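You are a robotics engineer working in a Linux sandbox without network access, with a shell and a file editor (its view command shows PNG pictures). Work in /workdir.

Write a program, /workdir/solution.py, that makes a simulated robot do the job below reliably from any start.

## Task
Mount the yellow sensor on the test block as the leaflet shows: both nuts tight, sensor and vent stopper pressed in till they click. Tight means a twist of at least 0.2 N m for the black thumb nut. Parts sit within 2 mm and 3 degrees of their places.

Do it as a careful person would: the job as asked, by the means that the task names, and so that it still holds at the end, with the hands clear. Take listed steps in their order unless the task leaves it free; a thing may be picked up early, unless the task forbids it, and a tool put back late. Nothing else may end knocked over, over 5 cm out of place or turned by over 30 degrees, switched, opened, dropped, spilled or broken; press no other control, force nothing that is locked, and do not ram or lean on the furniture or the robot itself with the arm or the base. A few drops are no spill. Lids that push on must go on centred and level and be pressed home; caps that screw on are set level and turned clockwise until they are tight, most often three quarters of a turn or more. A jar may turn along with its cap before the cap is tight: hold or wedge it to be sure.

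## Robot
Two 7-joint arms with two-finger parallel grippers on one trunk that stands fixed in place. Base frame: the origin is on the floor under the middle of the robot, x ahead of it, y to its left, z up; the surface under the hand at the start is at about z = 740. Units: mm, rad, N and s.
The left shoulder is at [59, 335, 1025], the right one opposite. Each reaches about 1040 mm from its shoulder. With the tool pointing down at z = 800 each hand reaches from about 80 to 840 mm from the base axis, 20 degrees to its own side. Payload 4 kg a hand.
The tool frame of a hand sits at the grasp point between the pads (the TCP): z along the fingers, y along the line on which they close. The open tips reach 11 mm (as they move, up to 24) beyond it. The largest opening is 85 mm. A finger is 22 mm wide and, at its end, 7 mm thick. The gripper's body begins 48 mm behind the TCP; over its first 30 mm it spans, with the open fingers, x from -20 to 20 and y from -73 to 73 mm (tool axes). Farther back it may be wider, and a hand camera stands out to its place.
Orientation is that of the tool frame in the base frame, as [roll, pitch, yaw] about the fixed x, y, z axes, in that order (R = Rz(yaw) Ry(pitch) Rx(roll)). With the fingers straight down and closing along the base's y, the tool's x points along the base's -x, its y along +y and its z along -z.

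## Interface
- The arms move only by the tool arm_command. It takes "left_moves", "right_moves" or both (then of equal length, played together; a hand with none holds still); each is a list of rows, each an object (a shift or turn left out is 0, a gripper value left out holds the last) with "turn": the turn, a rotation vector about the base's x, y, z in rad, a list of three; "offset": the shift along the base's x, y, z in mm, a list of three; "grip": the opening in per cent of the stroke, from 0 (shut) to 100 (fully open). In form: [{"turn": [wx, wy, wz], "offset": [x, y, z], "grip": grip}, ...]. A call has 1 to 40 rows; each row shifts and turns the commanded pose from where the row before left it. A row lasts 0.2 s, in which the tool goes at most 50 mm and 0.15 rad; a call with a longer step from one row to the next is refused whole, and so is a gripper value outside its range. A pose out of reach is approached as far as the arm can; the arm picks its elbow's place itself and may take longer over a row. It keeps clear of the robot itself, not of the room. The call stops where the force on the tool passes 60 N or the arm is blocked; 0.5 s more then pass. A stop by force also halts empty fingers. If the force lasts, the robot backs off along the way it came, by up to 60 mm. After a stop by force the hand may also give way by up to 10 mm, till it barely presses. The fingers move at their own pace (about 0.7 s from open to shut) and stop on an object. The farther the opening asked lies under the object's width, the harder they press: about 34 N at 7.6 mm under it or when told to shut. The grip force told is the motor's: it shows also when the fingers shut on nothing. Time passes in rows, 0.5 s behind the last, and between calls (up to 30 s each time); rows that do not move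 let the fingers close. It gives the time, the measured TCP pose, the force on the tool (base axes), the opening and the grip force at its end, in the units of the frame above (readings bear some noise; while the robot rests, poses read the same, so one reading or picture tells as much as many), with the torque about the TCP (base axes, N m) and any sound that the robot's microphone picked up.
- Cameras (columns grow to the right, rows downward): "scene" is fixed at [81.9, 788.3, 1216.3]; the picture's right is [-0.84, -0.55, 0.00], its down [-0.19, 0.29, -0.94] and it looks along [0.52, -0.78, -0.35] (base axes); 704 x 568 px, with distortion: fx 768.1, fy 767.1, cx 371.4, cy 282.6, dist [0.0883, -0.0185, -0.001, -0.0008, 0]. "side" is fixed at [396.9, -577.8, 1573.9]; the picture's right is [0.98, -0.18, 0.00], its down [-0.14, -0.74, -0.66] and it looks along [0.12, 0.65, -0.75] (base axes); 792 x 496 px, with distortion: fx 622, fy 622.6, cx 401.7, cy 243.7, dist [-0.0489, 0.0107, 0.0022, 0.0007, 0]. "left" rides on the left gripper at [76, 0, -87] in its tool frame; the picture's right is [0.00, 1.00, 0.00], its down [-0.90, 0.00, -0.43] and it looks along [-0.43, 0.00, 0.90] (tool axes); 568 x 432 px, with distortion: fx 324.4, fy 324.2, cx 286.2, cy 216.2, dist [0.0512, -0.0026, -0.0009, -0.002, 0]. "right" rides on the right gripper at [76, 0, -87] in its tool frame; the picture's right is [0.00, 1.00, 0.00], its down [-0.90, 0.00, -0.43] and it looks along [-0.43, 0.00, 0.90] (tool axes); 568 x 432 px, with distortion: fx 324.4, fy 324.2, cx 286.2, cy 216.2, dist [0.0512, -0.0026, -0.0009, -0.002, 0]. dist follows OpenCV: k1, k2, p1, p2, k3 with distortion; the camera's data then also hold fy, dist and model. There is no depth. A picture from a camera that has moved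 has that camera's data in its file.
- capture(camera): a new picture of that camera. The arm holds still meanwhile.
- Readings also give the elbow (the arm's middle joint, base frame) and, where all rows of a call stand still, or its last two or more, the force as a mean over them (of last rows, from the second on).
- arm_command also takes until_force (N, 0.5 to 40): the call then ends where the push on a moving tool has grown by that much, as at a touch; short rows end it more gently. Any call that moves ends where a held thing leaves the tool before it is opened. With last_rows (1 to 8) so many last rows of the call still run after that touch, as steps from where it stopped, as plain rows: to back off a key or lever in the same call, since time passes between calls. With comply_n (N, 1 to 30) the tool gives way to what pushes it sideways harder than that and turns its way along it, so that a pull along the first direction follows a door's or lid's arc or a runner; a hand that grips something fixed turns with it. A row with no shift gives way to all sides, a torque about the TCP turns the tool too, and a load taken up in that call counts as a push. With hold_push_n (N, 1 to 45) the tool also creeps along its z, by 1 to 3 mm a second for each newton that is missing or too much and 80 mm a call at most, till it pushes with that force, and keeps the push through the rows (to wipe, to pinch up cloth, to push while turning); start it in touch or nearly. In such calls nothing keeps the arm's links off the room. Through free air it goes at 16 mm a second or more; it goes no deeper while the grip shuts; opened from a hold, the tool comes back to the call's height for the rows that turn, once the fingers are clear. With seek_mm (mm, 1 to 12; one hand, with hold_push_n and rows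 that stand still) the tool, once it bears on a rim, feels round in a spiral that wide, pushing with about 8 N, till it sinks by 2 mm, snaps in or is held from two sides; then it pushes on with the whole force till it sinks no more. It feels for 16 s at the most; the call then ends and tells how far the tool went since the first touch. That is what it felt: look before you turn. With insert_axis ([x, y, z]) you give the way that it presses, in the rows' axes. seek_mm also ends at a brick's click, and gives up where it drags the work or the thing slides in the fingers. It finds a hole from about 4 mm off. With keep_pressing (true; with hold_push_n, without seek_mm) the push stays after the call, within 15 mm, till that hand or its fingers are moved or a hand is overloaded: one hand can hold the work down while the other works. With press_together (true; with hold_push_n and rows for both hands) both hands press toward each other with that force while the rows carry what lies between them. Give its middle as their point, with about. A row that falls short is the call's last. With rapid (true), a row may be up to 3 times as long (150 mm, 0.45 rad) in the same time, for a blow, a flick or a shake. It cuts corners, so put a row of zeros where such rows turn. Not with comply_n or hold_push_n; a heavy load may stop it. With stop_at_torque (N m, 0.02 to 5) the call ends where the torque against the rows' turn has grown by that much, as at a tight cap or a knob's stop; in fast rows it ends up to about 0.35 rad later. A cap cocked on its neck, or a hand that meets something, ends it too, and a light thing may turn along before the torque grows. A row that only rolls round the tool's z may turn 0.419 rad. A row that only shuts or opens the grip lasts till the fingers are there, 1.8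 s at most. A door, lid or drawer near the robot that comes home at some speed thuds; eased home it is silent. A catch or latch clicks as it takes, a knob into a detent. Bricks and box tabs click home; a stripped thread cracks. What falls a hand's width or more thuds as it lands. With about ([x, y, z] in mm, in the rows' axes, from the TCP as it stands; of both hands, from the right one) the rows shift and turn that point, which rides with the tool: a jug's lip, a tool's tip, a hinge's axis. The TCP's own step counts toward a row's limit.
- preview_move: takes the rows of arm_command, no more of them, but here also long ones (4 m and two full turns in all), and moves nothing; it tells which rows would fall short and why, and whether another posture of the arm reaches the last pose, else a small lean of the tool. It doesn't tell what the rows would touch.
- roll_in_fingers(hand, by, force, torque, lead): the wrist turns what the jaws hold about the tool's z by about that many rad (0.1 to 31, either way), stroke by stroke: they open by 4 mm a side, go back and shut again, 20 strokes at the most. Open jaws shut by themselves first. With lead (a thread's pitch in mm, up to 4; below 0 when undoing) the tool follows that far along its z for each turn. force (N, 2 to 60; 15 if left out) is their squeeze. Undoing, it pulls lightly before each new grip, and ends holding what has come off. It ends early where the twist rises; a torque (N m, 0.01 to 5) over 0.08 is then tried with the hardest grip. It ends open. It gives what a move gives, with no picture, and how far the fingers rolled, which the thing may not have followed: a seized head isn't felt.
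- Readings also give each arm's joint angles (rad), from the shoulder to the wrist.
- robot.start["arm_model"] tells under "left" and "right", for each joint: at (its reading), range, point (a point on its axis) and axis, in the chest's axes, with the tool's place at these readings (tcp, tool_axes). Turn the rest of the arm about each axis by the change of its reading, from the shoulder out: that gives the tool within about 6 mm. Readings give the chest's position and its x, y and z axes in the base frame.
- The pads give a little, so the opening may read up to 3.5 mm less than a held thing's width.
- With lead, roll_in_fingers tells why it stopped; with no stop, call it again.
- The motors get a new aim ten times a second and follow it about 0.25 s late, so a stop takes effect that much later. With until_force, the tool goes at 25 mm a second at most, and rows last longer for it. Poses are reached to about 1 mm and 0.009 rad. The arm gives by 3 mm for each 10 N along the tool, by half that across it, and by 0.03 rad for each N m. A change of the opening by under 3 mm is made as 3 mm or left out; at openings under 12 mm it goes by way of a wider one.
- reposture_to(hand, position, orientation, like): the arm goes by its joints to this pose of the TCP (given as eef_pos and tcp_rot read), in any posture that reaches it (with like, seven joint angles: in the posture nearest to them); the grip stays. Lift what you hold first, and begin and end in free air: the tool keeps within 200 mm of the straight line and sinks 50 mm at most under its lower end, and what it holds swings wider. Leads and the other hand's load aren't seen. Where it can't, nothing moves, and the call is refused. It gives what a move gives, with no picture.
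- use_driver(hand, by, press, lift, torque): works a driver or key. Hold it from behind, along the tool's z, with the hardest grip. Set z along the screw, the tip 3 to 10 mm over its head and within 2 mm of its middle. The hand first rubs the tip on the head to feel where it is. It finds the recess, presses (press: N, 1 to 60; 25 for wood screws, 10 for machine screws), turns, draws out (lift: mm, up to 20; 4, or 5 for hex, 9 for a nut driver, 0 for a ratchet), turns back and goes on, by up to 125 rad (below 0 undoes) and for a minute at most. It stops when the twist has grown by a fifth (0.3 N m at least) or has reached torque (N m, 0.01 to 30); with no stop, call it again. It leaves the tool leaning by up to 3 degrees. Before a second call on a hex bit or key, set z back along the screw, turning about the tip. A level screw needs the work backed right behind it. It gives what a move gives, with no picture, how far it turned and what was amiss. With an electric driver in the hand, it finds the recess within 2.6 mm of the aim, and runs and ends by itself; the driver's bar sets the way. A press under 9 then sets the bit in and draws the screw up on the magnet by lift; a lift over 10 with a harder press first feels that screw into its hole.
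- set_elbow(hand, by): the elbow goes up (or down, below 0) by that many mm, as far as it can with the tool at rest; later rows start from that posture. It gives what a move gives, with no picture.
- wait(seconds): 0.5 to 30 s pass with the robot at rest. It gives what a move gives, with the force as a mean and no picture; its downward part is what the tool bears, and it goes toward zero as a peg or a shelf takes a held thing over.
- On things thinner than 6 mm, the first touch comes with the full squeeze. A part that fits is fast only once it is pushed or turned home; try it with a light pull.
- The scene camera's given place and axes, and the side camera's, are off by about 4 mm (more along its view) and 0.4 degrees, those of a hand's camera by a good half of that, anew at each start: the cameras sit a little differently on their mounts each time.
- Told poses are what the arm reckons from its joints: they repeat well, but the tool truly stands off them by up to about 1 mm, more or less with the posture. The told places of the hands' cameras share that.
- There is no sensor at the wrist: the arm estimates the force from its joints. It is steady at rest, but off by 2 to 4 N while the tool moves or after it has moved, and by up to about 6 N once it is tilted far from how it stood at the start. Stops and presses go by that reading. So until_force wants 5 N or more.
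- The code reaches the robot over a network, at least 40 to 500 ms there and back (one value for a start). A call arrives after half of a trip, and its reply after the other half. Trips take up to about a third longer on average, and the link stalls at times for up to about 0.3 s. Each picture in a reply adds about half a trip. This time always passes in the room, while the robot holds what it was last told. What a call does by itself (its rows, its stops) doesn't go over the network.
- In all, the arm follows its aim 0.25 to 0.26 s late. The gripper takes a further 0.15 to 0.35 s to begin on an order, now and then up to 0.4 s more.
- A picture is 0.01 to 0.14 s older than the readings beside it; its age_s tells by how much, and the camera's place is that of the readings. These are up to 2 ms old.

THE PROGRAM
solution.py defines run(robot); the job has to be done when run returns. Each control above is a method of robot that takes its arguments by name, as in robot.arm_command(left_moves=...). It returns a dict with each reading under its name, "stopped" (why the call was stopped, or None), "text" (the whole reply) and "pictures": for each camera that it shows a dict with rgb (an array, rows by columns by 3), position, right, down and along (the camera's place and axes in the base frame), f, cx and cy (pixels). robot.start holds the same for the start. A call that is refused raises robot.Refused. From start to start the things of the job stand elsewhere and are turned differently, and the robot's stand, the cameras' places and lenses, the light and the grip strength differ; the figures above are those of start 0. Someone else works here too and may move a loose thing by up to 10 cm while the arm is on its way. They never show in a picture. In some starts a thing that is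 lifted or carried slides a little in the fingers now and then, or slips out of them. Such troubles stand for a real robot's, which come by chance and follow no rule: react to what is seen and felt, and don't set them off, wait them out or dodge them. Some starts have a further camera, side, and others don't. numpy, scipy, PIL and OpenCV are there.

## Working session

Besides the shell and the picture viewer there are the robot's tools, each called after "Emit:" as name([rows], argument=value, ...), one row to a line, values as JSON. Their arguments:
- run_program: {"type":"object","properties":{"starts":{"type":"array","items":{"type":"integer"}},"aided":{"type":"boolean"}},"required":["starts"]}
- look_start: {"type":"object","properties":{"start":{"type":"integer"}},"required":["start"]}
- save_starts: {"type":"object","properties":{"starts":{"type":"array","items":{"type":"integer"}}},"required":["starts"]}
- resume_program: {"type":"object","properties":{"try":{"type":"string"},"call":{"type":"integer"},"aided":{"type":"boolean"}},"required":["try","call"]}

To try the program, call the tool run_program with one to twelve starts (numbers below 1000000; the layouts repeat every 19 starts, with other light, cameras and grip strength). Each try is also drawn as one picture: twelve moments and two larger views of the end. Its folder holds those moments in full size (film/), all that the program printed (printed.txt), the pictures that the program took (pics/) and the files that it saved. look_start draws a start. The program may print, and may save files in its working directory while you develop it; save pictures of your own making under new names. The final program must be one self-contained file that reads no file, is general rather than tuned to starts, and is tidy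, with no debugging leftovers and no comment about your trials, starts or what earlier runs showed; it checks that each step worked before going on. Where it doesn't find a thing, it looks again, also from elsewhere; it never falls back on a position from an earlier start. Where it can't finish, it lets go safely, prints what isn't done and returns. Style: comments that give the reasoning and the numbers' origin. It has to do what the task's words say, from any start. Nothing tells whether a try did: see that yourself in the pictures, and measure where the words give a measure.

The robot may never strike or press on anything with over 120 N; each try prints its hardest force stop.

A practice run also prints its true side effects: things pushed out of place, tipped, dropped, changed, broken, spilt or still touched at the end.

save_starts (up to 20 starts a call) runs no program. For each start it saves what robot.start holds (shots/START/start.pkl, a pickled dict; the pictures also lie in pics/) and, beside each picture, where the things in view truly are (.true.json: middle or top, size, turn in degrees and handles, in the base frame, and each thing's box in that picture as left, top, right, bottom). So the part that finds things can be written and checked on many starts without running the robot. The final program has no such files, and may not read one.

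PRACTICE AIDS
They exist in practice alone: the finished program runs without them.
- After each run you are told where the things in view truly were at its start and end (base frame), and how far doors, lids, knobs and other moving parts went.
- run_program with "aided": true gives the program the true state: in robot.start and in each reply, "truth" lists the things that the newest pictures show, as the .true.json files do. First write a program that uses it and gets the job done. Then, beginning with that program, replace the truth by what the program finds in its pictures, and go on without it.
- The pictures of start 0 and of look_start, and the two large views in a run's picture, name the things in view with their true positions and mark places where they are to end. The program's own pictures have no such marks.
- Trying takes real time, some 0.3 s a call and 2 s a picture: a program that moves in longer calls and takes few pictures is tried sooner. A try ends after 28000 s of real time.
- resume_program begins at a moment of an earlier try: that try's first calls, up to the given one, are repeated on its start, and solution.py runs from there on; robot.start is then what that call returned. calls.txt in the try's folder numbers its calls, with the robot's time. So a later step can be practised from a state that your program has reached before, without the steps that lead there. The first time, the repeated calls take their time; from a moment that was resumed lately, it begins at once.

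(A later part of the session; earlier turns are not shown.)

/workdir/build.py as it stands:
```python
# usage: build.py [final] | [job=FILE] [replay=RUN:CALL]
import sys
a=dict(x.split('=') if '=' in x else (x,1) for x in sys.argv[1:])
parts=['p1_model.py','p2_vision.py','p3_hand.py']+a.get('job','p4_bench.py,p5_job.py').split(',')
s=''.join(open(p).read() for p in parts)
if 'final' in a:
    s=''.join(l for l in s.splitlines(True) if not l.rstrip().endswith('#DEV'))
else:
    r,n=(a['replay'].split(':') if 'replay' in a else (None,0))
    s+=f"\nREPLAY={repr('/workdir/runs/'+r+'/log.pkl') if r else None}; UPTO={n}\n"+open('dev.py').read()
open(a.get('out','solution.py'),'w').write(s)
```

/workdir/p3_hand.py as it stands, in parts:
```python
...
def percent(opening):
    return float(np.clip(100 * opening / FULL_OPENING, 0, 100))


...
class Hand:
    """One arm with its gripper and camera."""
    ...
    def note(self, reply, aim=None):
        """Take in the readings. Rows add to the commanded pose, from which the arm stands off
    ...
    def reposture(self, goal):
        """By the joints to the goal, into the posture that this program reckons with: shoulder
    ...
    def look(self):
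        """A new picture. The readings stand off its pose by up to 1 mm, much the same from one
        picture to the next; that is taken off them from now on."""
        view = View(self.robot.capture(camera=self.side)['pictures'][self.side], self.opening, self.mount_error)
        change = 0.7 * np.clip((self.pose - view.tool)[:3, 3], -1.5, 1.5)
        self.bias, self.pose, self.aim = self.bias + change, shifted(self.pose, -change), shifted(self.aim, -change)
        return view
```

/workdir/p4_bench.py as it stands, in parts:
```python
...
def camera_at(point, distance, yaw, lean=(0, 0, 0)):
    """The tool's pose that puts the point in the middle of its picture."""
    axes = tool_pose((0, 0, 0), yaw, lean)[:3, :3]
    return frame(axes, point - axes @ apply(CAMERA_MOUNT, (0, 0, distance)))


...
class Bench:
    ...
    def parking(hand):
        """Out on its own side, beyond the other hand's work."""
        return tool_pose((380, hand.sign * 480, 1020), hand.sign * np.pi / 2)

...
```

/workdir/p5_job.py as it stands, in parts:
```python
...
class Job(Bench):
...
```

Emit:
run_program(starts=[25,26,30], aided=true)

```text
start 25: the program ran to its end; ended at 1033 s after 301 calls; force stops 0; side effects: none; picture: runs/030_start25/film.png
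truly, at the start (base frame, mm): centring ring middle [520.0, 89.0, 745.0], turned 36.0 degrees; adapter flange middle [725.0, 244.0, 755.0], turned -59.0 degrees; claw clamp middle [737.0, -81.0, 749.0], turned -116.0 degrees; claw clamp middle [766.0, -157.0, 749.0], turned -99.0 degrees; black thumb nut middle [511.0, -179.0, 748.0], turned 112.0 degrees; black thumb nut middle [729.0, -215.0, 748.0], turned 132.0 degrees; yellow sensor middle [537.0, 167.0, 756.0], turned 8.0 degrees; vent stopper middle [766.0, 2.0, 749.0], turned -83.0 degrees; red scrap tray middle [660.0, 460.0, 754.0], turned -90.0 degrees; sensor stand middle [770.0, 90.0, 751.0], turned -90.0 degrees
truly, at the end (base frame, mm): centring ring middle [631.0, -20.0, 776.0], turned 21.0 degrees; adapter flange middle [630.0, -20.0, 793.0], turned -75.0 degrees; claw clamp middle [630.0, 16.0, 783.0], turned 90.0 degrees; claw clamp middle [630.0, -56.0, 783.0], turned -90.0 degrees; black thumb nut middle [630.0, -62.0, 800.0], turned 168.0 degrees; black thumb nut middle [630.0, 22.0, 800.0], turned 130.0 degrees; yellow sensor middle [630.0, -20.0, 832.0], turned -131.0 degrees; vent stopper middle [630.0, -112.0, 776.0], turned -138.0 degrees; silver end plate middle [480.0, -710.0, 755.0], turned -90.0 degrees; red scrap tray middle [660.0, 460.0, 754.0], turned -90.0 degrees
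[126] DROPPED claw clamp [ -79. -229.   -7.] (630,16,783 y90 t0) (540,-291,749 y66 t0)
[188] DROPPED thumb nut [-63. -88.  52.] (561,-260,755 y-133 t88) (630,22,800 y130 t0)
cpu 123 calls 301

start 26: the program ran to its end; ended at 944 s after 267 calls; force stops 0; side effects: none; picture: runs/030_start26/film.png
truly, at the start (base frame, mm): centring ring middle [590.0, 167.0, 745.0], turned 175.0 degrees; adapter flange middle [480.0, 67.0, 755.0], turned -51.0 degrees; claw clamp middle [431.0, -180.0, 749.0], turned 63.0 degrees; claw clamp middle [378.0, -332.0, 749.0], turned 10.0 degrees; black thumb nut middle [666.0, -169.0, 748.0], turned 77.0 degrees; black thumb nut middle [621.0, -348.0, 748.0], turned -4.0 degrees; yellow sensor middle [674.0, 98.0, 756.0], turned -125.0 degrees; vent stopper middle [789.0, -98.0, 749.0], turned -174.0 degrees; red scrap tray middle [610.0, 360.0, 754.0], turned -90.0 degrees; sensor stand middle [720.0, -10.0, 751.0], turned -90.0 degrees
truly, at the end (base frame, mm): centring ring middle [581.0, -120.0, 776.0], turned 146.0 degrees; adapter flange middle [581.0, -120.0, 793.0], turned -81.0 degrees; claw clamp middle [580.0, -84.0, 783.0], turned 91.0 degrees; claw clamp middle [580.0, -156.0, 783.0], turned -90.0 degrees; black thumb nut middle [580.0, -78.0, 800.0], turned 30.0 degrees; black thumb nut middle [580.0, -162.0, 800.0], turned -43.0 degrees; yellow sensor middle [581.0, -120.0, 832.0], turned 74.0 degrees; vent stopper middle [580.0, -212.0, 776.0], turned -75.0 degrees; red scrap tray middle [610.0, 360.0, 754.0], turned -90.0 degrees; new filter element middle [600.0, 720.0, 768.0], turned -90.0 degrees; silver end plate middle [430.0, -810.0, 755.0], turned -90.0 degrees
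[83] DROPPED claw clamp [-50.  20.  58.] (490,-91,750 y-10 t2) (378,-332,749 y10 t0)
cpu 174 calls 267

start 30: the program ran to its end; ended at 944 s after 249 calls; force stops 0; side effects: none; picture: runs/030_start30/film.png
truly, at the start (base frame, mm): centring ring middle [431.0, 70.0, 745.0], turned 172.0 degrees; adapter flange middle [533.0, 308.0, 755.0], turned -131.0 degrees; claw clamp middle [376.0, -128.0, 749.0], turned 61.0 degrees; claw clamp middle [575.0, -194.0, 749.0], turned -109.0 degrees; black thumb nut middle [596.0, 193.0, 748.0], turned 38.0 degrees; black thumb nut middle [707.0, -216.0, 748.0], turned -127.0 degrees; yellow sensor middle [731.0, -48.0, 756.0], turned -38.0 degrees; vent stopper middle [714.0, 217.0, 749.0], turned 133.0 degrees; sensor stand middle [720.0, 140.0, 751.0], turned -90.0 degrees; red scrap tray middle [610.0, 510.0, 754.0], turned -90.0 degrees; sensor leaflet middle [915.0, -47.0, 873.0], turned -90.0 degrees
truly, at the end (base frame, mm): centring ring middle [580.0, 30.0, 776.0], turned 169.0 degrees; adapter flange middle [580.0, 31.0, 793.0], turned -161.0 degrees; claw clamp middle [580.0, -6.0, 783.0], turned -90.0 degrees; claw clamp middle [580.0, 67.0, 783.0], turned 90.0 degrees; black thumb nut middle [580.0, 72.0, 800.0], turned -11.0 degrees; black thumb nut middle [580.0, -12.0, 800.0], turned -163.0 degrees; yellow sensor middle [580.0, 31.0, 832.0], turned 101.0 degrees; vent stopper middle [580.0, -62.0, 776.0], turned -151.0 degrees; silver end plate middle [430.0, -660.0, 755.0], turned -90.0 degrees; red scrap tray middle [610.0, 510.0, 754.0], turned -90.0 degrees; black middle plate middle [430.0, -780.0, 745.0], turned -90.0 degrees; thin stator middle [530.0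, -780.0, 749.0], turned -90.0 degrees
[40]   PICK FAILED True 58.4 [ 0.18  0.12 -0.52] (390,0,745 y159 t0)
cpu 61 calls 249
```

View /workdir/runs/030_start25/film.png

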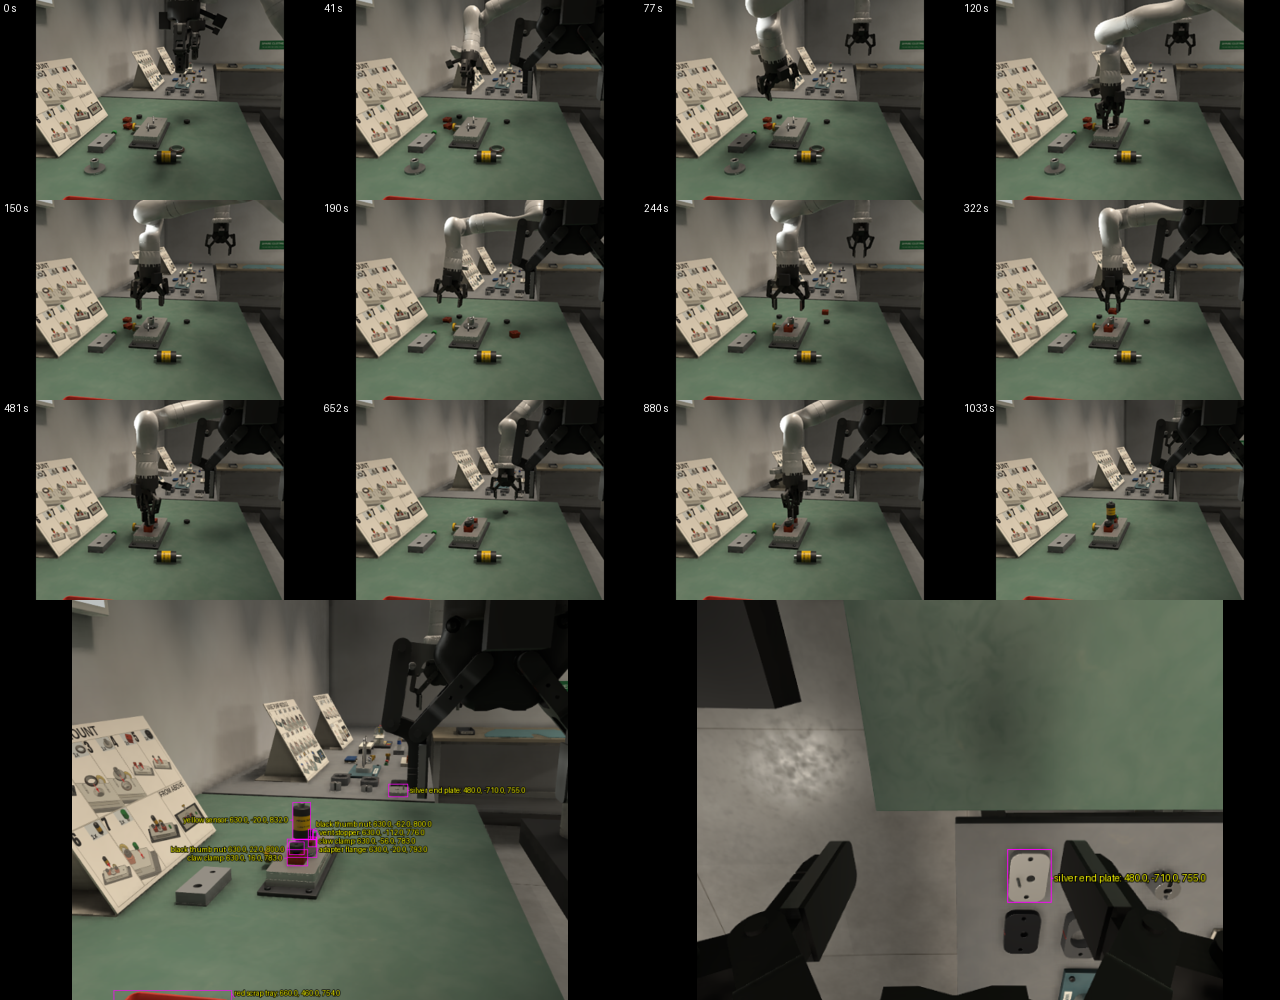

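```bash
cd /workdir && python3 sm.py 030; grep -n "DROPPED" -A6 runs/030_start25/trace.txt | cut -c1-220
```

```text
25  | rin L3 s(0.8 0.5 0.3°)  | fla L-0 c0.6 c0.3 s(0.8 0.3 0.2°)  | cla> TIP0.59  | cla>  | cla L-2 fell s(1.0 0.4 0.3°) s(0.8 0.4 0.0°)  | cla DROPPED examine s(0.8 0.2 0.1°)  | cla L-2 fell s(1.0 0.2 0.6°) s(0.8 0.4 0.2°)  | nut L-1 r14 r12 r11 r0 s(0.8 0.1 0.6°)  | nut DROPPED examine examine  | nut> examine  | nut L3 S-3 r14 r13 r11 r0 r0 s(0.8 0.1 0.6°)  | sen L0 s(0.7 0.0 0.1°) p10 p24 s(0.8 0.2 0.3°)  | sto>  | sto L1 s(0.8 0.4 0.4°) p10 p24 s(0.8 0.2 0.6°)
26  | rin L2 s(0.8 0.6 0.2°)  | fla L0 c0.5 c0.5 c0.5 c0.3 s(0.8 0.4 0.1°)  | cla DROPPED examine examine examine s(0.8 0.3 0.1°)  | cla L-2 H TIP0.51 H TIP0.53 fell s(0.9 0.3 0.8°) s(0.8 0.3 0.2°)  | cla>  | cla L-3 fell s(0.9 0.6 0.3°) s(0.8 0.6 0.2°)  | nut L-1 r14 r18 r6 r0 s(0.8 0.1 0.6°)  | nut L-1 r15 r16 r7 r0 s(0.8 0.1 0.7°)  | sen L1 s(0.8 0.4 0.4°) p10 p24 s(0.8 0.6 0.3°) refit  | sto TIP0.77 L0 s(0.8 0.2 0.3°) p10 p24 s(0.8 0.2 0.3°)
30  | rin PICK examine  | rin L1 s(0.8 0.6 0.6°)  | fla L0 c0.9 c0.8 c0.2 s(0.7 0.3 0.2°)  | cla L-3 fell s(0.9 0.1 0.3°) s(0.8 0.3 0.2°)  | cla L12 L12 L-2 fell s(0.9 0.5 0.3°) s(0.7 0.6 0.2°)  | nut L-1 r15 r13 r11 r0 s(0.8 0.3 0.6°)  | nut L-1 r18 r16 r5 r0 s(0.8 0.1 0.6°)  | sen>  | sen L0 s(0.8 0.2 0.5°) p10 p24 s(0.8 0.1 0.5°)  | sto L1 s(0.8 0.7 0.2°) p10 p24 s(0.8 0.5 0.2°)
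34:[126] DROPPED claw clamp [ -79. -229.   -7.] (630,16,783 y90 t0) (540,-291,749 y66 t0)
35-[133]   examine claw clamp [ 540. -290.  750.] (0.81, np.float64(0.0), array([ 0.3, -0.4,  0.2])) (630,16,783 y90 t0) (540,-291,749 y66 t0)
36-[135]   sits 0.83 [-0.1   0.21 -0.22] [0.06 0.13 0.  ] (630,-20,793 y-75 t0)
37-[137] claw clamp right 0.12 [ 540.43 -290.83  752.11] 0.94 err [ 0.1 -0.5  0.1] w 30 lean [0. 0.] stage None
38-[140]   grip 30.1 21.3
39-[143]   in hand 0.89 0.89 0.89 [-0.26  0.    0.17] [-0.  -0.1  0. ] true [-0.3 -0.  -0.6] (630,16,783 y90 t0) (630,-55,825 y-90 t0)
40-[145]   lowered [-0.25  0.08 -2.32] [ 0.1 -0.5 -0.5]
--
56:[188] DROPPED thumb nut [-63. -88.  52.] (561,-260,755 y-133 t88) (630,22,800 y130 t0)
57-[195]   examine thumb nut [623.03 -67.23 790.11] None (557,-267,752 y-132 t90) (630,22,800 y130 t0)
58-[199]   examine thumb nut [ 557. -274.  750.] (0.73, np.float64(90.0), array([ 0.5, -0.6,  0.9])) (557,-267,752 y-132 t90) (630,22,800 y130 t0)
59-[201] thumb nut right 2.54 [ 560.65 -270.22  753.21] 0.8 err [ 0.7 -0.6  1.2] w 25.6 lean [37. 52.] stage (array([ 530., -320.]), 0)
60-[204]   grip 25.9 20.9
61-[207]   in hand 0.87 0.87 0.91 [ 0.62 -0.    0.22] [ 0.   1.5 -0. ] true [ 0.5 -0.2  0.3] (529,-321,775 y-159 t0) (630,22,800 y130 t0)
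62-[215]   examine thumb nut [ 530.   -320.    752.11] (0.82, np.float64(0.0), array([-0.2, -0.4,  0.4])) (530,-319,748 y-159 t0) (630,22,800 y130 t0)
```

```bash
cd /workdir && ls v | grep -i -E "leaf|lf" ; ls v | wc -l; ls -t v | tail -20
```

```text
10
a.png
ch.png
drops.png
lying.pkl
d0.txt
d1.txt
b.png
scenes12.png
scenes6.png
scenes0.png
```

```bash
cd /workdir && ls shots | head -30; ls shots/0 shots/0/pics; python3 - <<'E'
import cv2,glob,json
for f in sorted(glob.glob('shots/*/pics/*side*.png'))[:20]: print(f, end=' ')
E
ls runs/030_start30/pics | head -20
```

```text
0
1
10
11
12
13
14
15
16
17
18
2
3
4
5
6
7
8
9
shots/0:
pics
start.pkl

shots/0/pics:
000_left.json
000_left.png
000_left.true.json
000_right.json
000_right.png
000_right.true.json
000_scene.json
000_scene.png
000_scene.true.json
000_side.json
000_side.png
000_side.true.json
shots/0/pics/000_side.png shots/1/pics/000_side.png shots/10/pics/000_side.png shots/11/pics/000_side.png shots/12/pics/000_side.png shots/13/pics/000_side.png shots/14/pics/000_side.png shots/15/pics/000_side.png shots/16/pics/000_side.png shots/17/pics/000_side.png shots/18/pics/000_side.png shots/2/pics/000_side.png shots/3/pics/000_side.png shots/4/pics/000_side.png shots/5/pics/000_side.png shots/6/pics/000_side.png shots/7/pics/000_side.png shots/8/pics/000_side.png shots/9/pics/000_side.png 000_left.json
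000_left.png
000_right.json
000_right.png
000_scene.json
000_scene.png
000_side.json
000_side.png
005_left.json
005_left.png
008_left.json
008_left.png
010_left.json
010_left.png
014_right.json
014_right.png
017_right.json
017_right.png
019_right.json
019_right.png
```

```bash
cd /workdir && ls runs | head -12; ls runs/00[1-3]*/pics/*.png | head -40; ls pics | head
```

```text
002_start0
003_start0
003_start13
004_start0
005_start13
005_start4
006_start0
006_start13
007_start14
008_start14
009_start14
010_start14
runs/002_start0/pics/000_left.png
runs/002_start0/pics/000_right.png
runs/002_start0/pics/000_scene.png
runs/002_start0/pics/000_side.png
runs/002_start0/pics/003_left.png
runs/002_start0/pics/006_left.png
runs/002_start0/pics/008_left.png
runs/002_start0/pics/010_left.png
runs/002_start0/pics/013_left.png
runs/002_start0/pics/015_left.png
runs/002_start0/pics/019_left.png
runs/002_start0/pics/021_left.png
runs/002_start0/pics/024_left.png
runs/002_start0/pics/026_left.png
runs/002_start0/pics/029_left.png
runs/002_start0/pics/031_left.png
runs/002_start0/pics/034_left.png
runs/002_start0/pics/036_left.png
runs/002_start0/pics/039_left.png
runs/003_start0/pics/000_left.png
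runs/003_start0/pics/000_right.png
runs/003_start0/pics/000_scene.png
runs/003_start0/pics/000_side.png
runs/003_start0/pics/004_right.png
runs/003_start0/pics/006_right.png
runs/003_start0/pics/009_right.png
runs/003_start0/pics/011_right.png
runs/003_start0/pics/014_right.png
runs/003_start0/pics/016_right.png
runs/003_start0/pics/020_right.png
runs/003_start0/pics/022_right.png
runs/003_start0/pics/025_right.png
runs/003_start0/pics/027_right.png
runs/003_start0/pics/030_right.png
runs/003_start0/pics/032_right.png
runs/003_start0/pics/036_right.png
runs/003_start0/pics/039_right.png
runs/003_start0/pics/041_right.png
runs/003_start0/pics/044_right.png
runs/003_start0/pics/046_right.png
```

```bash
cd /workdir && cat > x_leaf.py <<'E'

def run(robot):
    job = Job(robot)
    for h in job.hands: h.reposture(job.parking(h))
    hand = job.hands[1]
    for y, z, x, d in ((-47, 873, 915, 330), (-147, 930, 955, 200), (50, 930, 955, 200), (-147, 820, 878, 200), (50, 820, 878, 200)):
        pose = camera_at(np.array([x, y, z], float), d, 0, (0, -0.55, 0))
        hand.reposture(pose); hand.look()
E
python3 build.py job=p4_bench.py,p5_job.py,x_leaf.py
```

```text
(no output)
```

Emit:
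run_program(starts=[30], aided=true)

```text
start 30: the program ran to its end; ended at 26 s after 16 calls; force stops 0; side effects: none; picture: runs/031_start30/film.png
truly, at the start (base frame, mm): centring ring middle [431.0, 70.0, 745.0], turned 172.0 degrees; adapter flange middle [533.0, 308.0, 755.0], turned -131.0 degrees; claw clamp middle [376.0, -128.0, 749.0], turned 61.0 degrees; claw clamp middle [575.0, -194.0, 749.0], turned -109.0 degrees; black thumb nut middle [596.0, 193.0, 748.0], turned 38.0 degrees; black thumb nut middle [707.0, -216.0, 748.0], turned -127.0 degrees; yellow sensor middle [731.0, -48.0, 756.0], turned -38.0 degrees; vent stopper middle [714.0, 217.0, 749.0], turned 133.0 degrees; sensor stand middle [720.0, 140.0, 751.0], turned -90.0 degrees; red scrap tray middle [610.0, 510.0, 754.0], turned -90.0 degrees; sensor leaflet middle [915.0, -47.0, 873.0], turned -90.0 degrees
truly, at the end (base frame, mm): centring ring middle [431.0, 70.0, 745.0], turned 172.0 degrees; adapter flange middle [533.0, 308.0, 755.0], turned -131.0 degrees; claw clamp middle [376.0, -128.0, 749.0], turned 61.0 degrees; claw clamp middle [575.0, -194.0, 749.0], turned -109.0 degrees; black thumb nut middle [596.0, 193.0, 748.0], turned 38.0 degrees; black thumb nut middle [707.0, -216.0, 748.0], turned -127.0 degrees; yellow sensor middle [731.0, -48.0, 756.0], turned -38.0 degrees; vent stopper middle [714.0, 217.0, 749.0], turned 133.0 degrees; sensor leaflet middle [915.0, -47.0, 873.0], turned -90.0 degrees; sensor stand middle [720.0, 140.0, 751.0], turned -90.0 degrees; red scrap tray middle [610.0, 510.0, 754.0], turned -90.0 degrees
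cpu 0 calls 16
```

```bash
cd /workdir && python3 build.py && python3 - <<'E'
import cv2,glob,numpy as np
fs=sorted(f for f in glob.glob('runs/031_start30/pics/*_right.png') if '000_' not in f); print(fs)
im=[cv2.resize(cv2.rotate(cv2.imread(f),cv2.ROTATE_180),None,fx=1.3,fy=1.3,interpolation=cv2.INTER_CUBIC) for f in fs]
cv2.imwrite('v/leaf.png',np.vstack([np.hstack([im[2],im[1]]),np.hstack([im[4],im[3]])]))
E
```

```text
['runs/031_start30/pics/005_right.png', 'runs/031_start30/pics/011_right.png', 'runs/031_start30/pics/014_right.png', 'runs/031_start30/pics/017_right.png', 'runs/031_start30/pics/019_right.png']
```

View /workdir/v/leaf.png

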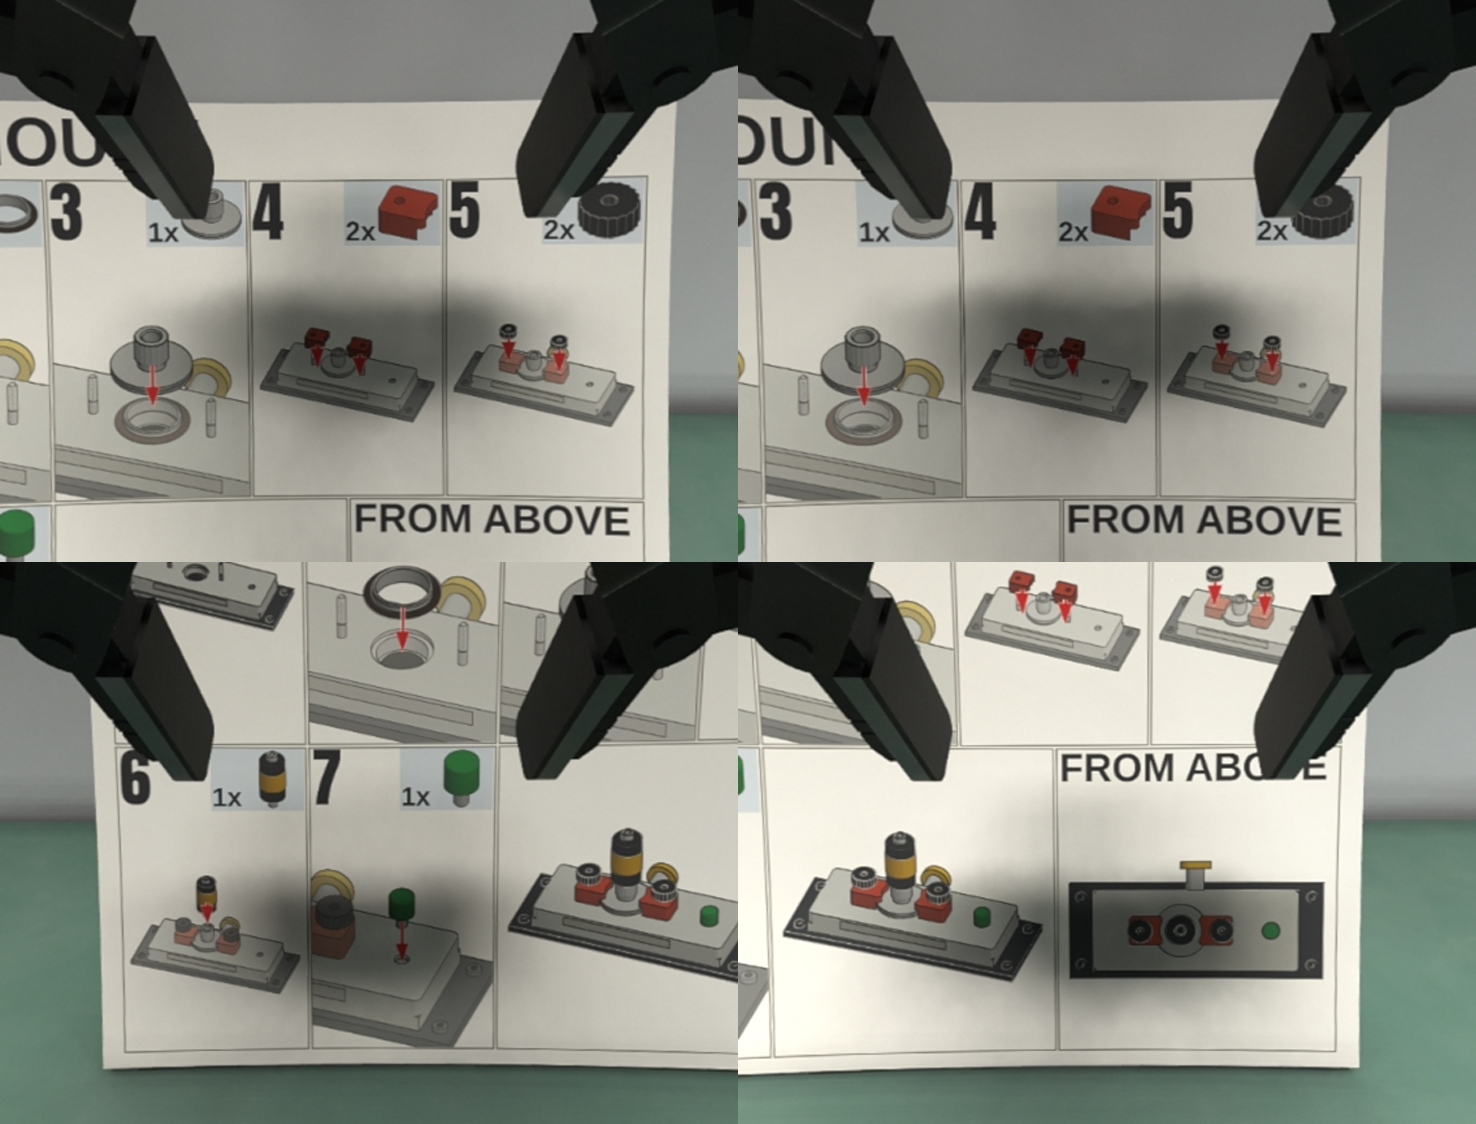

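```bash
cd /workdir && grep -H "DROPPED" runs/0[12]*/trace.txt runs/030*/trace.txt 2>/dev/null | cut -c1-200 | sed 's/runs\///; s/\/trace.txt//' ; cat tr.py; cat runs/030_start25/calls.txt | sed -n 120,130p | cut -c1-200
```

```text
015_start0:[66] DROPPED claw clamp [428.16 -25.7  844.4 ] block [631. 115.] (358,-29,758 y-66 t127) (766,5,749 y-40 t0)
015_start0:[103] DROPPED claw clamp [448.35  12.93 843.4 ] block [631. 115.] (370,-172,751 y-139 t6) (629,167,783 y90 t0)
015_start0:[133] DROPPED thumb nut [ 530.01 -160.52  776.25] block [631. 115.] (754,-143,748 y97 t0) (590,-185,748 y-44 t0)
015_start1:[43] DROPPED centring ring [629.43  82.54 785.63] block [630.  64.] (629,81,776 y148 t1)
016_start12:[66] DROPPED claw clamp [493.06  61.06 825.71] block [581.  65.] (494,3,755 y132 t89) (807,-198,749 y107 t0)
016_start12:[90] DROPPED claw clamp [537.55 -51.5  831.3 ] block [581.  65.] (494,3,755 y133 t90) (538,-93,749 y23 t0)
020_start1:[53] DROPPED adapter flange [598.25  88.36 822.09] block [630.  64.] (513,112,755 y35 t0)
020_start8:[53] DROPPED adapter flange [458.32 -71.9  794.89] block [580. -84.] (393,-75,755 y53 t0)
027_start12:[295] DROPPED thumb nut [-64. -83.  54.] (580,122,800 y-25 t0) (488,-40,748 y-101 t0)
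029_start17:[164] DROPPED thumb nut [-117. -165.   -6.] (526,-150,750 y94 t39) (652,-218,748 y-90 t0)
030_start25:[126] DROPPED claw clamp [ -79. -229.   -7.] (630,16,783 y90 t0) (540,-291,749 y66 t0)
030_start25:[188] DROPPED thumb nut [-63. -88.  52.] (561,-260,755 y-133 t88) (630,22,800 y130 t0)
030_start26:[83] DROPPED claw clamp [-50.  20.  58.] (490,-91,750 y-10 t2) (378,-332,749 y10 t0)
# tr.py RUN a b names : truth and calls
import pickle,sys,numpy as np
L=pickle.load(open(f'/workdir/runs/{sys.argv[1]}/log.pkl','rb'))
for n in range(int(sys.argv[2]),int(sys.argv[3])+1):
    name,k,r=L[n]
    side='left' if 'left_moves' in k or k.get('hand')=='left' or k.get('camera')=='left' else 'right'
    print(n,name[:7],{a:b for a,b in k.items() if 'moves' not in a},r.get(side+'_eef_pos'),(r.get('stopped') or '')[:60],r.get('heard') or '',' '.join(f"{t['name'].split()[-1][:4]}({t['centre'][0]:.1f},{t['centre'][1]:.1f},{t['centre'][2]:.1f} t{t['tilt']:.0f})" for t in r.get('truth',[]) if any(x in t['name'] for x in sys.argv[4:])))
120 252.9 s arm_command
121 253.0 s capture
122 255.7 s arm_command
123 258.1 s arm_command
124 259.3 s arm_command
125 260.5 s arm_command
126 262.6 s arm_command
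127 264.4 s arm_command
128 267.1 s arm_command
129 267.2 s capture
130 270.6 s arm_command
```

```bash
cd /workdir && cat > x_slip.py <<'E'

# stress test of the recovery: the fingers are opened somewhere along some carries
_cmd, _pick, _S = Hand.command, Job.pick, {'left': None, 'done': set(), 'rng': None}
def pick(self, plan):
    if _S['rng'] is None:
        _S['rng'] = np.random.default_rng(int(abs(self.robot.start['pictures']['left']['f']) * 1000) + SALT)
        _S['steps'] = set(_S['rng'].choice(STEPSET, NDROP, replace=False).tolist())
    k = len(self.mounted); _S['left'] = None; _S['k'] = k
    if k in _S['steps'] and k not in _S['done']:
        _S['left'] = int(_S['rng'].integers(2, 26))
    return _pick(self, plan)
def command(s, rows, aim=None, **o):
    if _S['left'] is not None and s.held and not o and 'offset' in rows[0]:
        if _S['left'] < len(rows):
            k = _S['left']; _S['left'] = None; _S['done'].add(_S['k'])
            rows = rows[:k + 3]; rows[k]['grip'] = percent(s.opening + 12)
            s.note(s.robot.arm_command(**{s.side + '_moves': rows}))
            raise Dropped
        _S['left'] -= len(rows)
    return _cmd(s, rows, aim, **o)
Hand.command, Job.pick = command, pick
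SALT, NDROP, STEPSET = 0, 4, 8
E
python3 build.py job=p4_bench.py,p5_job.py,x_slip.py
```

```text
(no output)
```

Emit:
run_program(starts=[19,20,21,22,23,24], aided=true)

```text
start 19: the program ran to its end; ended at 1287 s after 371 calls; force stops 0; side effects: none; picture: runs/032_start19/film.png
truly, at the start (base frame, mm): centring ring middle [493.0, 49.0, 745.0], turned -60.0 degrees; adapter flange middle [673.0, 326.0, 755.0], turned -147.0 degrees; claw clamp middle [418.0, -34.0, 749.0], turned -99.0 degrees; claw clamp middle [766.0, 4.0, 749.0], turned -40.0 degrees; black thumb nut middle [754.0, -143.0, 748.0], turned 97.0 degrees; black thumb nut middle [771.0, -255.0, 748.0], turned -82.0 degrees; yellow sensor middle [504.0, 150.0, 756.0], turned -67.0 degrees; vent stopper middle [519.0, 213.0, 749.0], turned -120.0 degrees; sensor stand middle [770.0, 240.0, 751.0], turned -90.0 degrees
truly, at the end (base frame, mm): centring ring middle [630.0, 130.0, 776.0], turned -45.0 degrees; adapter flange middle [630.0, 131.0, 793.0], turned -162.0 degrees; claw clamp middle [630.0, 95.0, 783.0], turned -90.0 degrees; claw clamp middle [630.0, 166.0, 783.0], turned 90.0 degrees; black thumb nut middle [630.0, 172.0, 800.0], turned 137.0 degrees; black thumb nut middle [630.0, 88.0, 800.0], turned 138.0 degrees; yellow sensor middle [630.0, 131.0, 832.0], turned -76.0 degrees; vent stopper middle [630.0, 38.0, 776.0], turned 91.0 degrees; silver end plate middle [480.0, -560.0, 755.0], turned -90.0 degrees; black middle plate middle [480.0, -680.0, 745.0], turned -90.0 degrees; thin stator middle [580.0, -680.0, 749.0], turned -90.0 degrees; thick stator middle [680.0, -680.0, 753.0], turned -90.0 degrees
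[80] DROPPED claw clamp [-49. -86.  54.] (418,-34,749 y-99 t0) (535,23,759 y95 t133)
[232] DROPPED thumb nut [ -42. -129.   55.] (630,172,800 y137 t0) (627,-96,752 y166 t90)
[288] DROPPED yellow sensor [ 1. 16. 91.] (536,96,780 y154 t143)
[341] DROPPED vent stopper [-63.  19.  84.] (554,186,749 y-37 t89)
cpu 192 calls 371

start 20: the program ran to its end; ended at 1056 s after 329 calls; force stops 0; side effects: none; picture: runs/032_start20/film.png
truly, at the start (base frame, mm): centring ring middle [598.0, 299.0, 745.0], turned 165.0 degrees; adapter flange middle [521.0, 110.0, 755.0], turned 71.0 degrees; claw clamp middle [790.0, -56.0, 749.0], turned 123.0 degrees; claw clamp middle [536.0, -226.0, 749.0], turned -44.0 degrees; black thumb nut middle [544.0, 19.0, 748.0], turned 21.0 degrees; black thumb nut middle [704.0, -223.0, 748.0], turned -175.0 degrees; yellow sensor middle [684.0, 322.0, 756.0], turned 61.0 degrees; vent stopper middle [674.0, 360.0, 749.0], turned 86.0 degrees
truly, at the end (base frame, mm): centring ring middle [630.0, 80.0, 776.0], turned 160.0 degrees; adapter flange middle [630.0, 80.0, 793.0], turned 71.0 degrees; claw clamp middle [630.0, 44.0, 783.0], turned -90.0 degrees; claw clamp middle [630.0, 117.0, 783.0], turned 90.0 degrees; black thumb nut middle [630.0, 122.0, 800.0], turned -3.0 degrees; black thumb nut middle [630.0, 38.0, 800.0], turned 168.0 degrees; yellow sensor middle [630.0, 80.0, 832.0], turned 3.0 degrees; vent stopper middle [630.0, -12.0, 776.0], turned -16.0 degrees; silver end plate middle [480.0, -610.0, 755.0], turned -90.0 degrees; black middle plate middle [480.0, -730.0, 745.0], turned -90.0 degrees; red scrap tray middle [660.0, 560.0, 754.0], turned -90.0 degrees; thin stator middle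 [580.0, -730.0, 749.0], turned -90.0 degrees
[42]   PICK FAILED True 58.5 [0.94 0.64 0.42] (589,359,745 y166 t0)
[101] DROPPED claw clamp [ 1. 52. 54.] (608,137,791 y17 t90) (536,-226,749 y-44 t0)
[243] DROPPED yellow sensor [-111.  256.   -5.] (552,315,756 y73 t90)
[295] DROPPED vent stopper [-78.  91.  53.] (522,185,749 y5 t91)
cpu 148 calls 329

start 21: the program ran to its end; ended at 1381 s after 372 calls; force stops 0; side effects: none; picture: runs/032_start21/film.png
truly, at the start (base frame, mm): centring ring middle [724.0, -15.0, 745.0], turned -35.0 degrees; adapter flange middle [453.0, -29.0, 755.0], turned -57.0 degrees; claw clamp middle [709.0, -98.0, 749.0], turned -29.0 degrees; claw clamp middle [534.0, -284.0, 749.0], turned 49.0 degrees; black thumb nut middle [604.0, -329.0, 748.0], turned 143.0 degrees; black thumb nut middle [716.0, -164.0, 748.0], turned 144.0 degrees; yellow sensor middle [620.0, 231.0, 756.0], turned -82.0 degrees; vent stopper middle [521.0, 266.0, 749.0], turned -129.0 degrees; sensor stand middle [720.0, 90.0, 751.0], turned -90.0 degrees; red scrap tray middle [610.0, 460.0, 754.0], turned -90.0 degrees
truly, at the end (base frame, mm): centring ring middle [580.0, -19.0, 776.0], turned -82.0 degrees; adapter flange middle [579.0, -18.0, 793.0], turned -55.0 degrees; claw clamp middle [580.0, 17.0, 783.0], turned 90.0 degrees; claw clamp middle [580.0, -56.0, 783.0], turned -90.0 degrees; black thumb nut middle [580.0, -62.0, 800.0], turned 115.0 degrees; black thumb nut middle [580.0, 22.0, 800.0], turned 118.0 degrees; yellow sensor middle [579.0, -18.0, 832.0], turned 1.0 degrees; vent stopper middle [521.0, 266.0, 749.0], turned -129.0 degrees; red scrap tray middle [610.0, 460.0, 754.0], turned -90.0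 degrees; silver end plate middle [430.0, -710.0, 755.0], turned -90.0 degrees; black middle plate middle [430.0, -830.0, 745.0], turned -90.0 degrees
[199] DROPPED thumb nut [  0. -27.  58.] (584,-116,782 y154 t0) (580,22,800 y118 t0)
[244] DROPPED yellow sensor [ 0. 15. 82.] (580,-20,833 y65 t0)
[288] FLY short [-28.83 -54.     5.67] stopped in row 23 (left hand): the arm was blocked (hand on something outside); the commanded pose is now the measured one 0
[316] FLY short [-2.65 35.22  3.71] None 0
[321] FLY short [-32.36   8.04  11.6 ] stopped in row 12 (right hand): the arm was blocked (hand on something outside); the commanded pose is now the measured one 0
[332] FLY short [ 0.84 -6.49 -1.07] None 0
[339] FLY short [  1.48  -4.07 -14.23] None 0
Stopped: the yellow sensor was not found. Not mounted: yellow sensor, vent stopper
cpu 226 calls 372

start 22: the program ran to its end; ended at 1320 s after 320 calls; force stops 0; side effects: none; picture: runs/032_start22/film.png
truly, at the start (base frame, mm): centring ring middle [606.0, 397.0, 745.0], turned 62.0 degrees; adapter flange middle [386.0, 175.0, 755.0], turned -159.0 degrees; claw clamp middle [672.0, 48.0, 749.0], turned -107.0 degrees; claw clamp middle [716.0, -115.0, 749.0], turned -169.0 degrees; black thumb nut middle [462.0, 58.0, 748.0], turned 178.0 degrees; black thumb nut middle [656.0, -128.0, 748.0], turned 30.0 degrees; yellow sensor middle [605.0, 282.0, 756.0], turned -169.0 degrees; vent stopper middle [453.0, 357.0, 749.0], turned -61.0 degrees; red scrap tray middle [610.0, 610.0, 754.0], turned -90.0 degrees
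truly, at the end (base frame, mm): centring ring middle [581.0, 130.0, 776.0], turned 61.0 degrees; adapter flange middle [581.0, 129.0, 793.0], turned -174.0 degrees; claw clamp middle [580.0, 166.0, 783.0], turned 90.0 degrees; claw clamp middle [580.0, 94.0, 783.0], turned -90.0 degrees; black thumb nut middle [580.0, 172.0, 800.0], turned 152.0 degrees; black thumb nut middle [580.0, 88.0, 800.0], turned 169.0 degrees; yellow sensor middle [733.0, 224.0, 778.0], turned -77.0 degrees; vent stopper middle [453.0, 357.0, 749.0], turned -61.0 degrees; silver end plate middle [430.0, -560.0, 755.0], turned -90.0 degrees; black middle plate middle [430.0, -680.0, 745.0], turned -90.0 degrees; thin stator middle [530.0, -680.0, 749.0], turned -90.0 degrees; red scrap tray middle [610.0, 610.0, 754.0], turned -90.0 degrees; thick stator middle [630.0, -680.0, 753.0], turned -90.0 degrees
[75] DROPPED claw clamp [ 1. 52. 54.] (605,182,791 y-56 t90) (716,-115,749 y-169 t0)
[202] DROPPED thumb nut [  0. -27.  54.] (580,172,800 y152 t0) (609,68,782 y-136 t0)
[242] DROPPED yellow sensor [ 1. 22. 93.] (590,145,832 y-83 t1)
Stopped: the yellow sensor was not found. Not mounted: yellow sensor, vent stopper
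cpu 225 calls 320

start 23: the program ran to its end; ended at 917 s after 300 calls; force stops 0; side effects: none; picture: runs/032_start23/film.png
truly, at the start (base frame, mm): centring ring middle [452.0, 69.0, 745.0], turned 10.0 degrees; adapter flange middle [699.0, 71.0, 755.0], turned -57.0 degrees; claw clamp middle [775.0, 92.0, 749.0], turned 89.0 degrees; claw clamp middle [580.0, -109.0, 749.0], turned -29.0 degrees; black thumb nut middle [767.0, -290.0, 748.0], turned -98.0 degrees; black thumb nut middle [747.0, -40.0, 748.0], turned -29.0 degrees; yellow sensor middle [585.0, 336.0, 756.0], turned 62.0 degrees; vent stopper middle [761.0, 172.0, 749.0], turned 103.0 degrees; sensor stand middle [720.0, 190.0, 751.0], turned -90.0 degrees
truly, at the end (base frame, mm): centring ring middle [580.0, 80.0, 776.0], turned 9.0 degrees; adapter flange middle [581.0, 80.0, 793.0], turned -57.0 degrees; claw clamp middle [580.0, 44.0, 783.0], turned -90.0 degrees; claw clamp middle [580.0, 116.0, 783.0], turned 90.0 degrees; black thumb nut middle [580.0, 38.0, 800.0], turned -102.0 degrees; black thumb nut middle [580.0, 122.0, 800.0], turned 23.0 degrees; yellow sensor middle [581.0, 80.0, 832.0], turned -119.0 degrees; vent stopper middle [580.0, -12.0, 776.0], turned 126.0 degrees; silver end plate middle [430.0, -610.0, 755.0], turned -90.0 degrees; red scrap tray middle [610.0, 560.0, 754.0], turned -90.0 degrees; black middle plate middle [430.0, -730.0, 745.0], turned -90.0 degrees; thin stator middle [530.0, -730.0, 749.0], turned -90.0 degrees; thick stator middle [630.0, -730.0, 753.0], turned -90.0 degrees
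[192] DROPPED thumb nut [  46. -109.   53.] (648,-81,748 y-79 t0) (580,122,800 y23 t0)
[255] DROPPED vent stopper [ 73. 157.  50.] (669,212,749 y149 t91)
cpu 77 calls 300

start 24: the program ran to its end; ended at 1055 s after 338 calls; force stops 0; side effects: none; picture: runs/032_start24/film.png
truly, at the start (base frame, mm): centring ring middle [624.0, 202.0, 745.0], turned -79.0 degrees; adapter flange middle [776.0, 19.0, 755.0], turned -10.0 degrees; claw clamp middle [740.0, -74.0, 749.0], turned -138.0 degrees; claw clamp middle [531.0, 32.0, 749.0], turned 2.0 degrees; black thumb nut middle [525.0, -162.0, 748.0], turned -97.0 degrees; black thumb nut middle [624.0, -293.0, 748.0], turned -17.0 degrees; yellow sensor middle [785.0, 267.0, 756.0], turned 168.0 degrees; vent stopper middle [692.0, 283.0, 749.0], turned -176.0 degrees; red scrap tray middle [660.0, 510.0, 754.0], turned -90.0 degrees
truly, at the end (base frame, mm): centring ring middle [630.0, 30.0, 776.0], turned -90.0 degrees; adapter flange middle [631.0, 30.0, 793.0], turned 45.0 degrees; claw clamp middle [631.0, -6.0, 783.0], turned -89.0 degrees; claw clamp middle [630.0, 66.0, 783.0], turned 90.0 degrees; black thumb nut middle [630.0, 72.0, 800.0], turned -103.0 degrees; black thumb nut middle [630.0, -12.0, 800.0], turned -47.0 degrees; yellow sensor middle [631.0, 30.0, 832.0], turned -50.0 degrees; vent stopper middle [630.0, -62.0, 776.0], turned 147.0 degrees; silver end plate middle [480.0, -660.0, 755.0], turned -90.0 degrees; red scrap tray middle [660.0, 510.0, 754.0], turned -90.0 degrees; black middle plate middle [480.0, -780.0, 745.0], turned -90.0 degrees
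[184] DROPPED thumb nut [  0. -27.  57.] (630,72,800 y-103 t0) (627,-62,782 y-12 t0)
[241] DROPPED yellow sensor [-59. 186.  52.] (587,225,756 y-17 t90)
[288] DROPPED vent stopper [-52. 130.  56.] (651,157,755 y93 t166)
cpu 126 calls 338
```

```bash
cd /workdir; grep -n "DROPPED yellow" -A30 runs/032_start21/trace.txt | cut -c1-200; grep -n "DROPPED yellow" -A16 runs/032_start22/trace.txt | cut -c1-200
```

```text
79:[244] DROPPED yellow sensor [ 0. 15. 82.] (580,-20,833 y65 t0)
80-[252]   examine yellow sensor [577.57 -21.49 790.66] None (580,-20,833 y65 t0)
81-[260]   examine yellow sensor [580.38 -55.02 790.54] None (580,-21,833 y-83 t0)
82-[268]   examine yellow sensor [580.44 -10.14 790.66] None (580,-21,833 y-83 t0)
83-[275]   examine yellow sensor [534.95  34.13 767.13] None (581,-20,833 y-106 t0)
84-[279]   examine yellow sensor [512.8  39.6 750. ] None (581,-20,833 y-106 t0)
85-[288] FLY short [-28.83 -54.     5.67] stopped in row 23 (left hand): the arm was blocked (hand on something outside); the commanded pose is now the measured one 0
86-[294]   examine yellow sensor [581.02  24.08 790.54] None (580,-20,833 y-106 t0)
87-[298]   examine yellow sensor [580.28  84.03 750.54] None (580,-20,833 y-98 t0)
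88-[309]   examine yellow sensor [601.23 -72.52 780.94] None (579,-20,833 y-93 t0)
89-[315]   examine yellow sensor [600.99 -29.74 788.32] None (578,-20,833 y-13 t0)
90-[316] FLY short [-2.65 35.22  3.71] None 0
91-[321] FLY short [-32.36   8.04  11.6 ] stopped in row 12 (right hand): the arm was blocked (hand on something outside); the commanded pose is now the measured one 0
92-[325]   examine yellow sensor [629.49 -57.51 750.54] None (580,-20,832 y-2 t0)
93-[332] FLY short [ 0.84 -6.49 -1.07] None 0
94-[339] FLY short [  1.48  -4.07 -14.23] None 0
95-[345]   examine yellow sensor [640.91 -33.77 790.66] None (579,-18,832 y1 t0)
96-[349]   examine yellow sensor [666.19 -41.87 750.66] None (579,-18,832 y1 t0)
71:[242] DROPPED yellow sensor [ 1. 22. 93.] (590,145,832 y-83 t1)
72-[250]   examine yellow sensor [587.69 177.85 790.73] None (733,224,778 y-77 t90)
73-[254]   examine yellow sensor [586.24 227.84 750.73] None (733,224,778 y-77 t90)
74-[264]   examine yellow sensor [756.09 237.52 750.49] None (733,224,778 y-77 t90)
75-[272]   examine yellow sensor [761.95 265.95 750.73] None (733,224,778 y-77 t90)
76-[286]   examine yellow sensor [789.77 255.9  750.49] None (733,224,778 y-77 t90)
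77-[304]   examine yellow sensor [745.33 227.97 750.73] None (733,224,778 y-77 t90)
```

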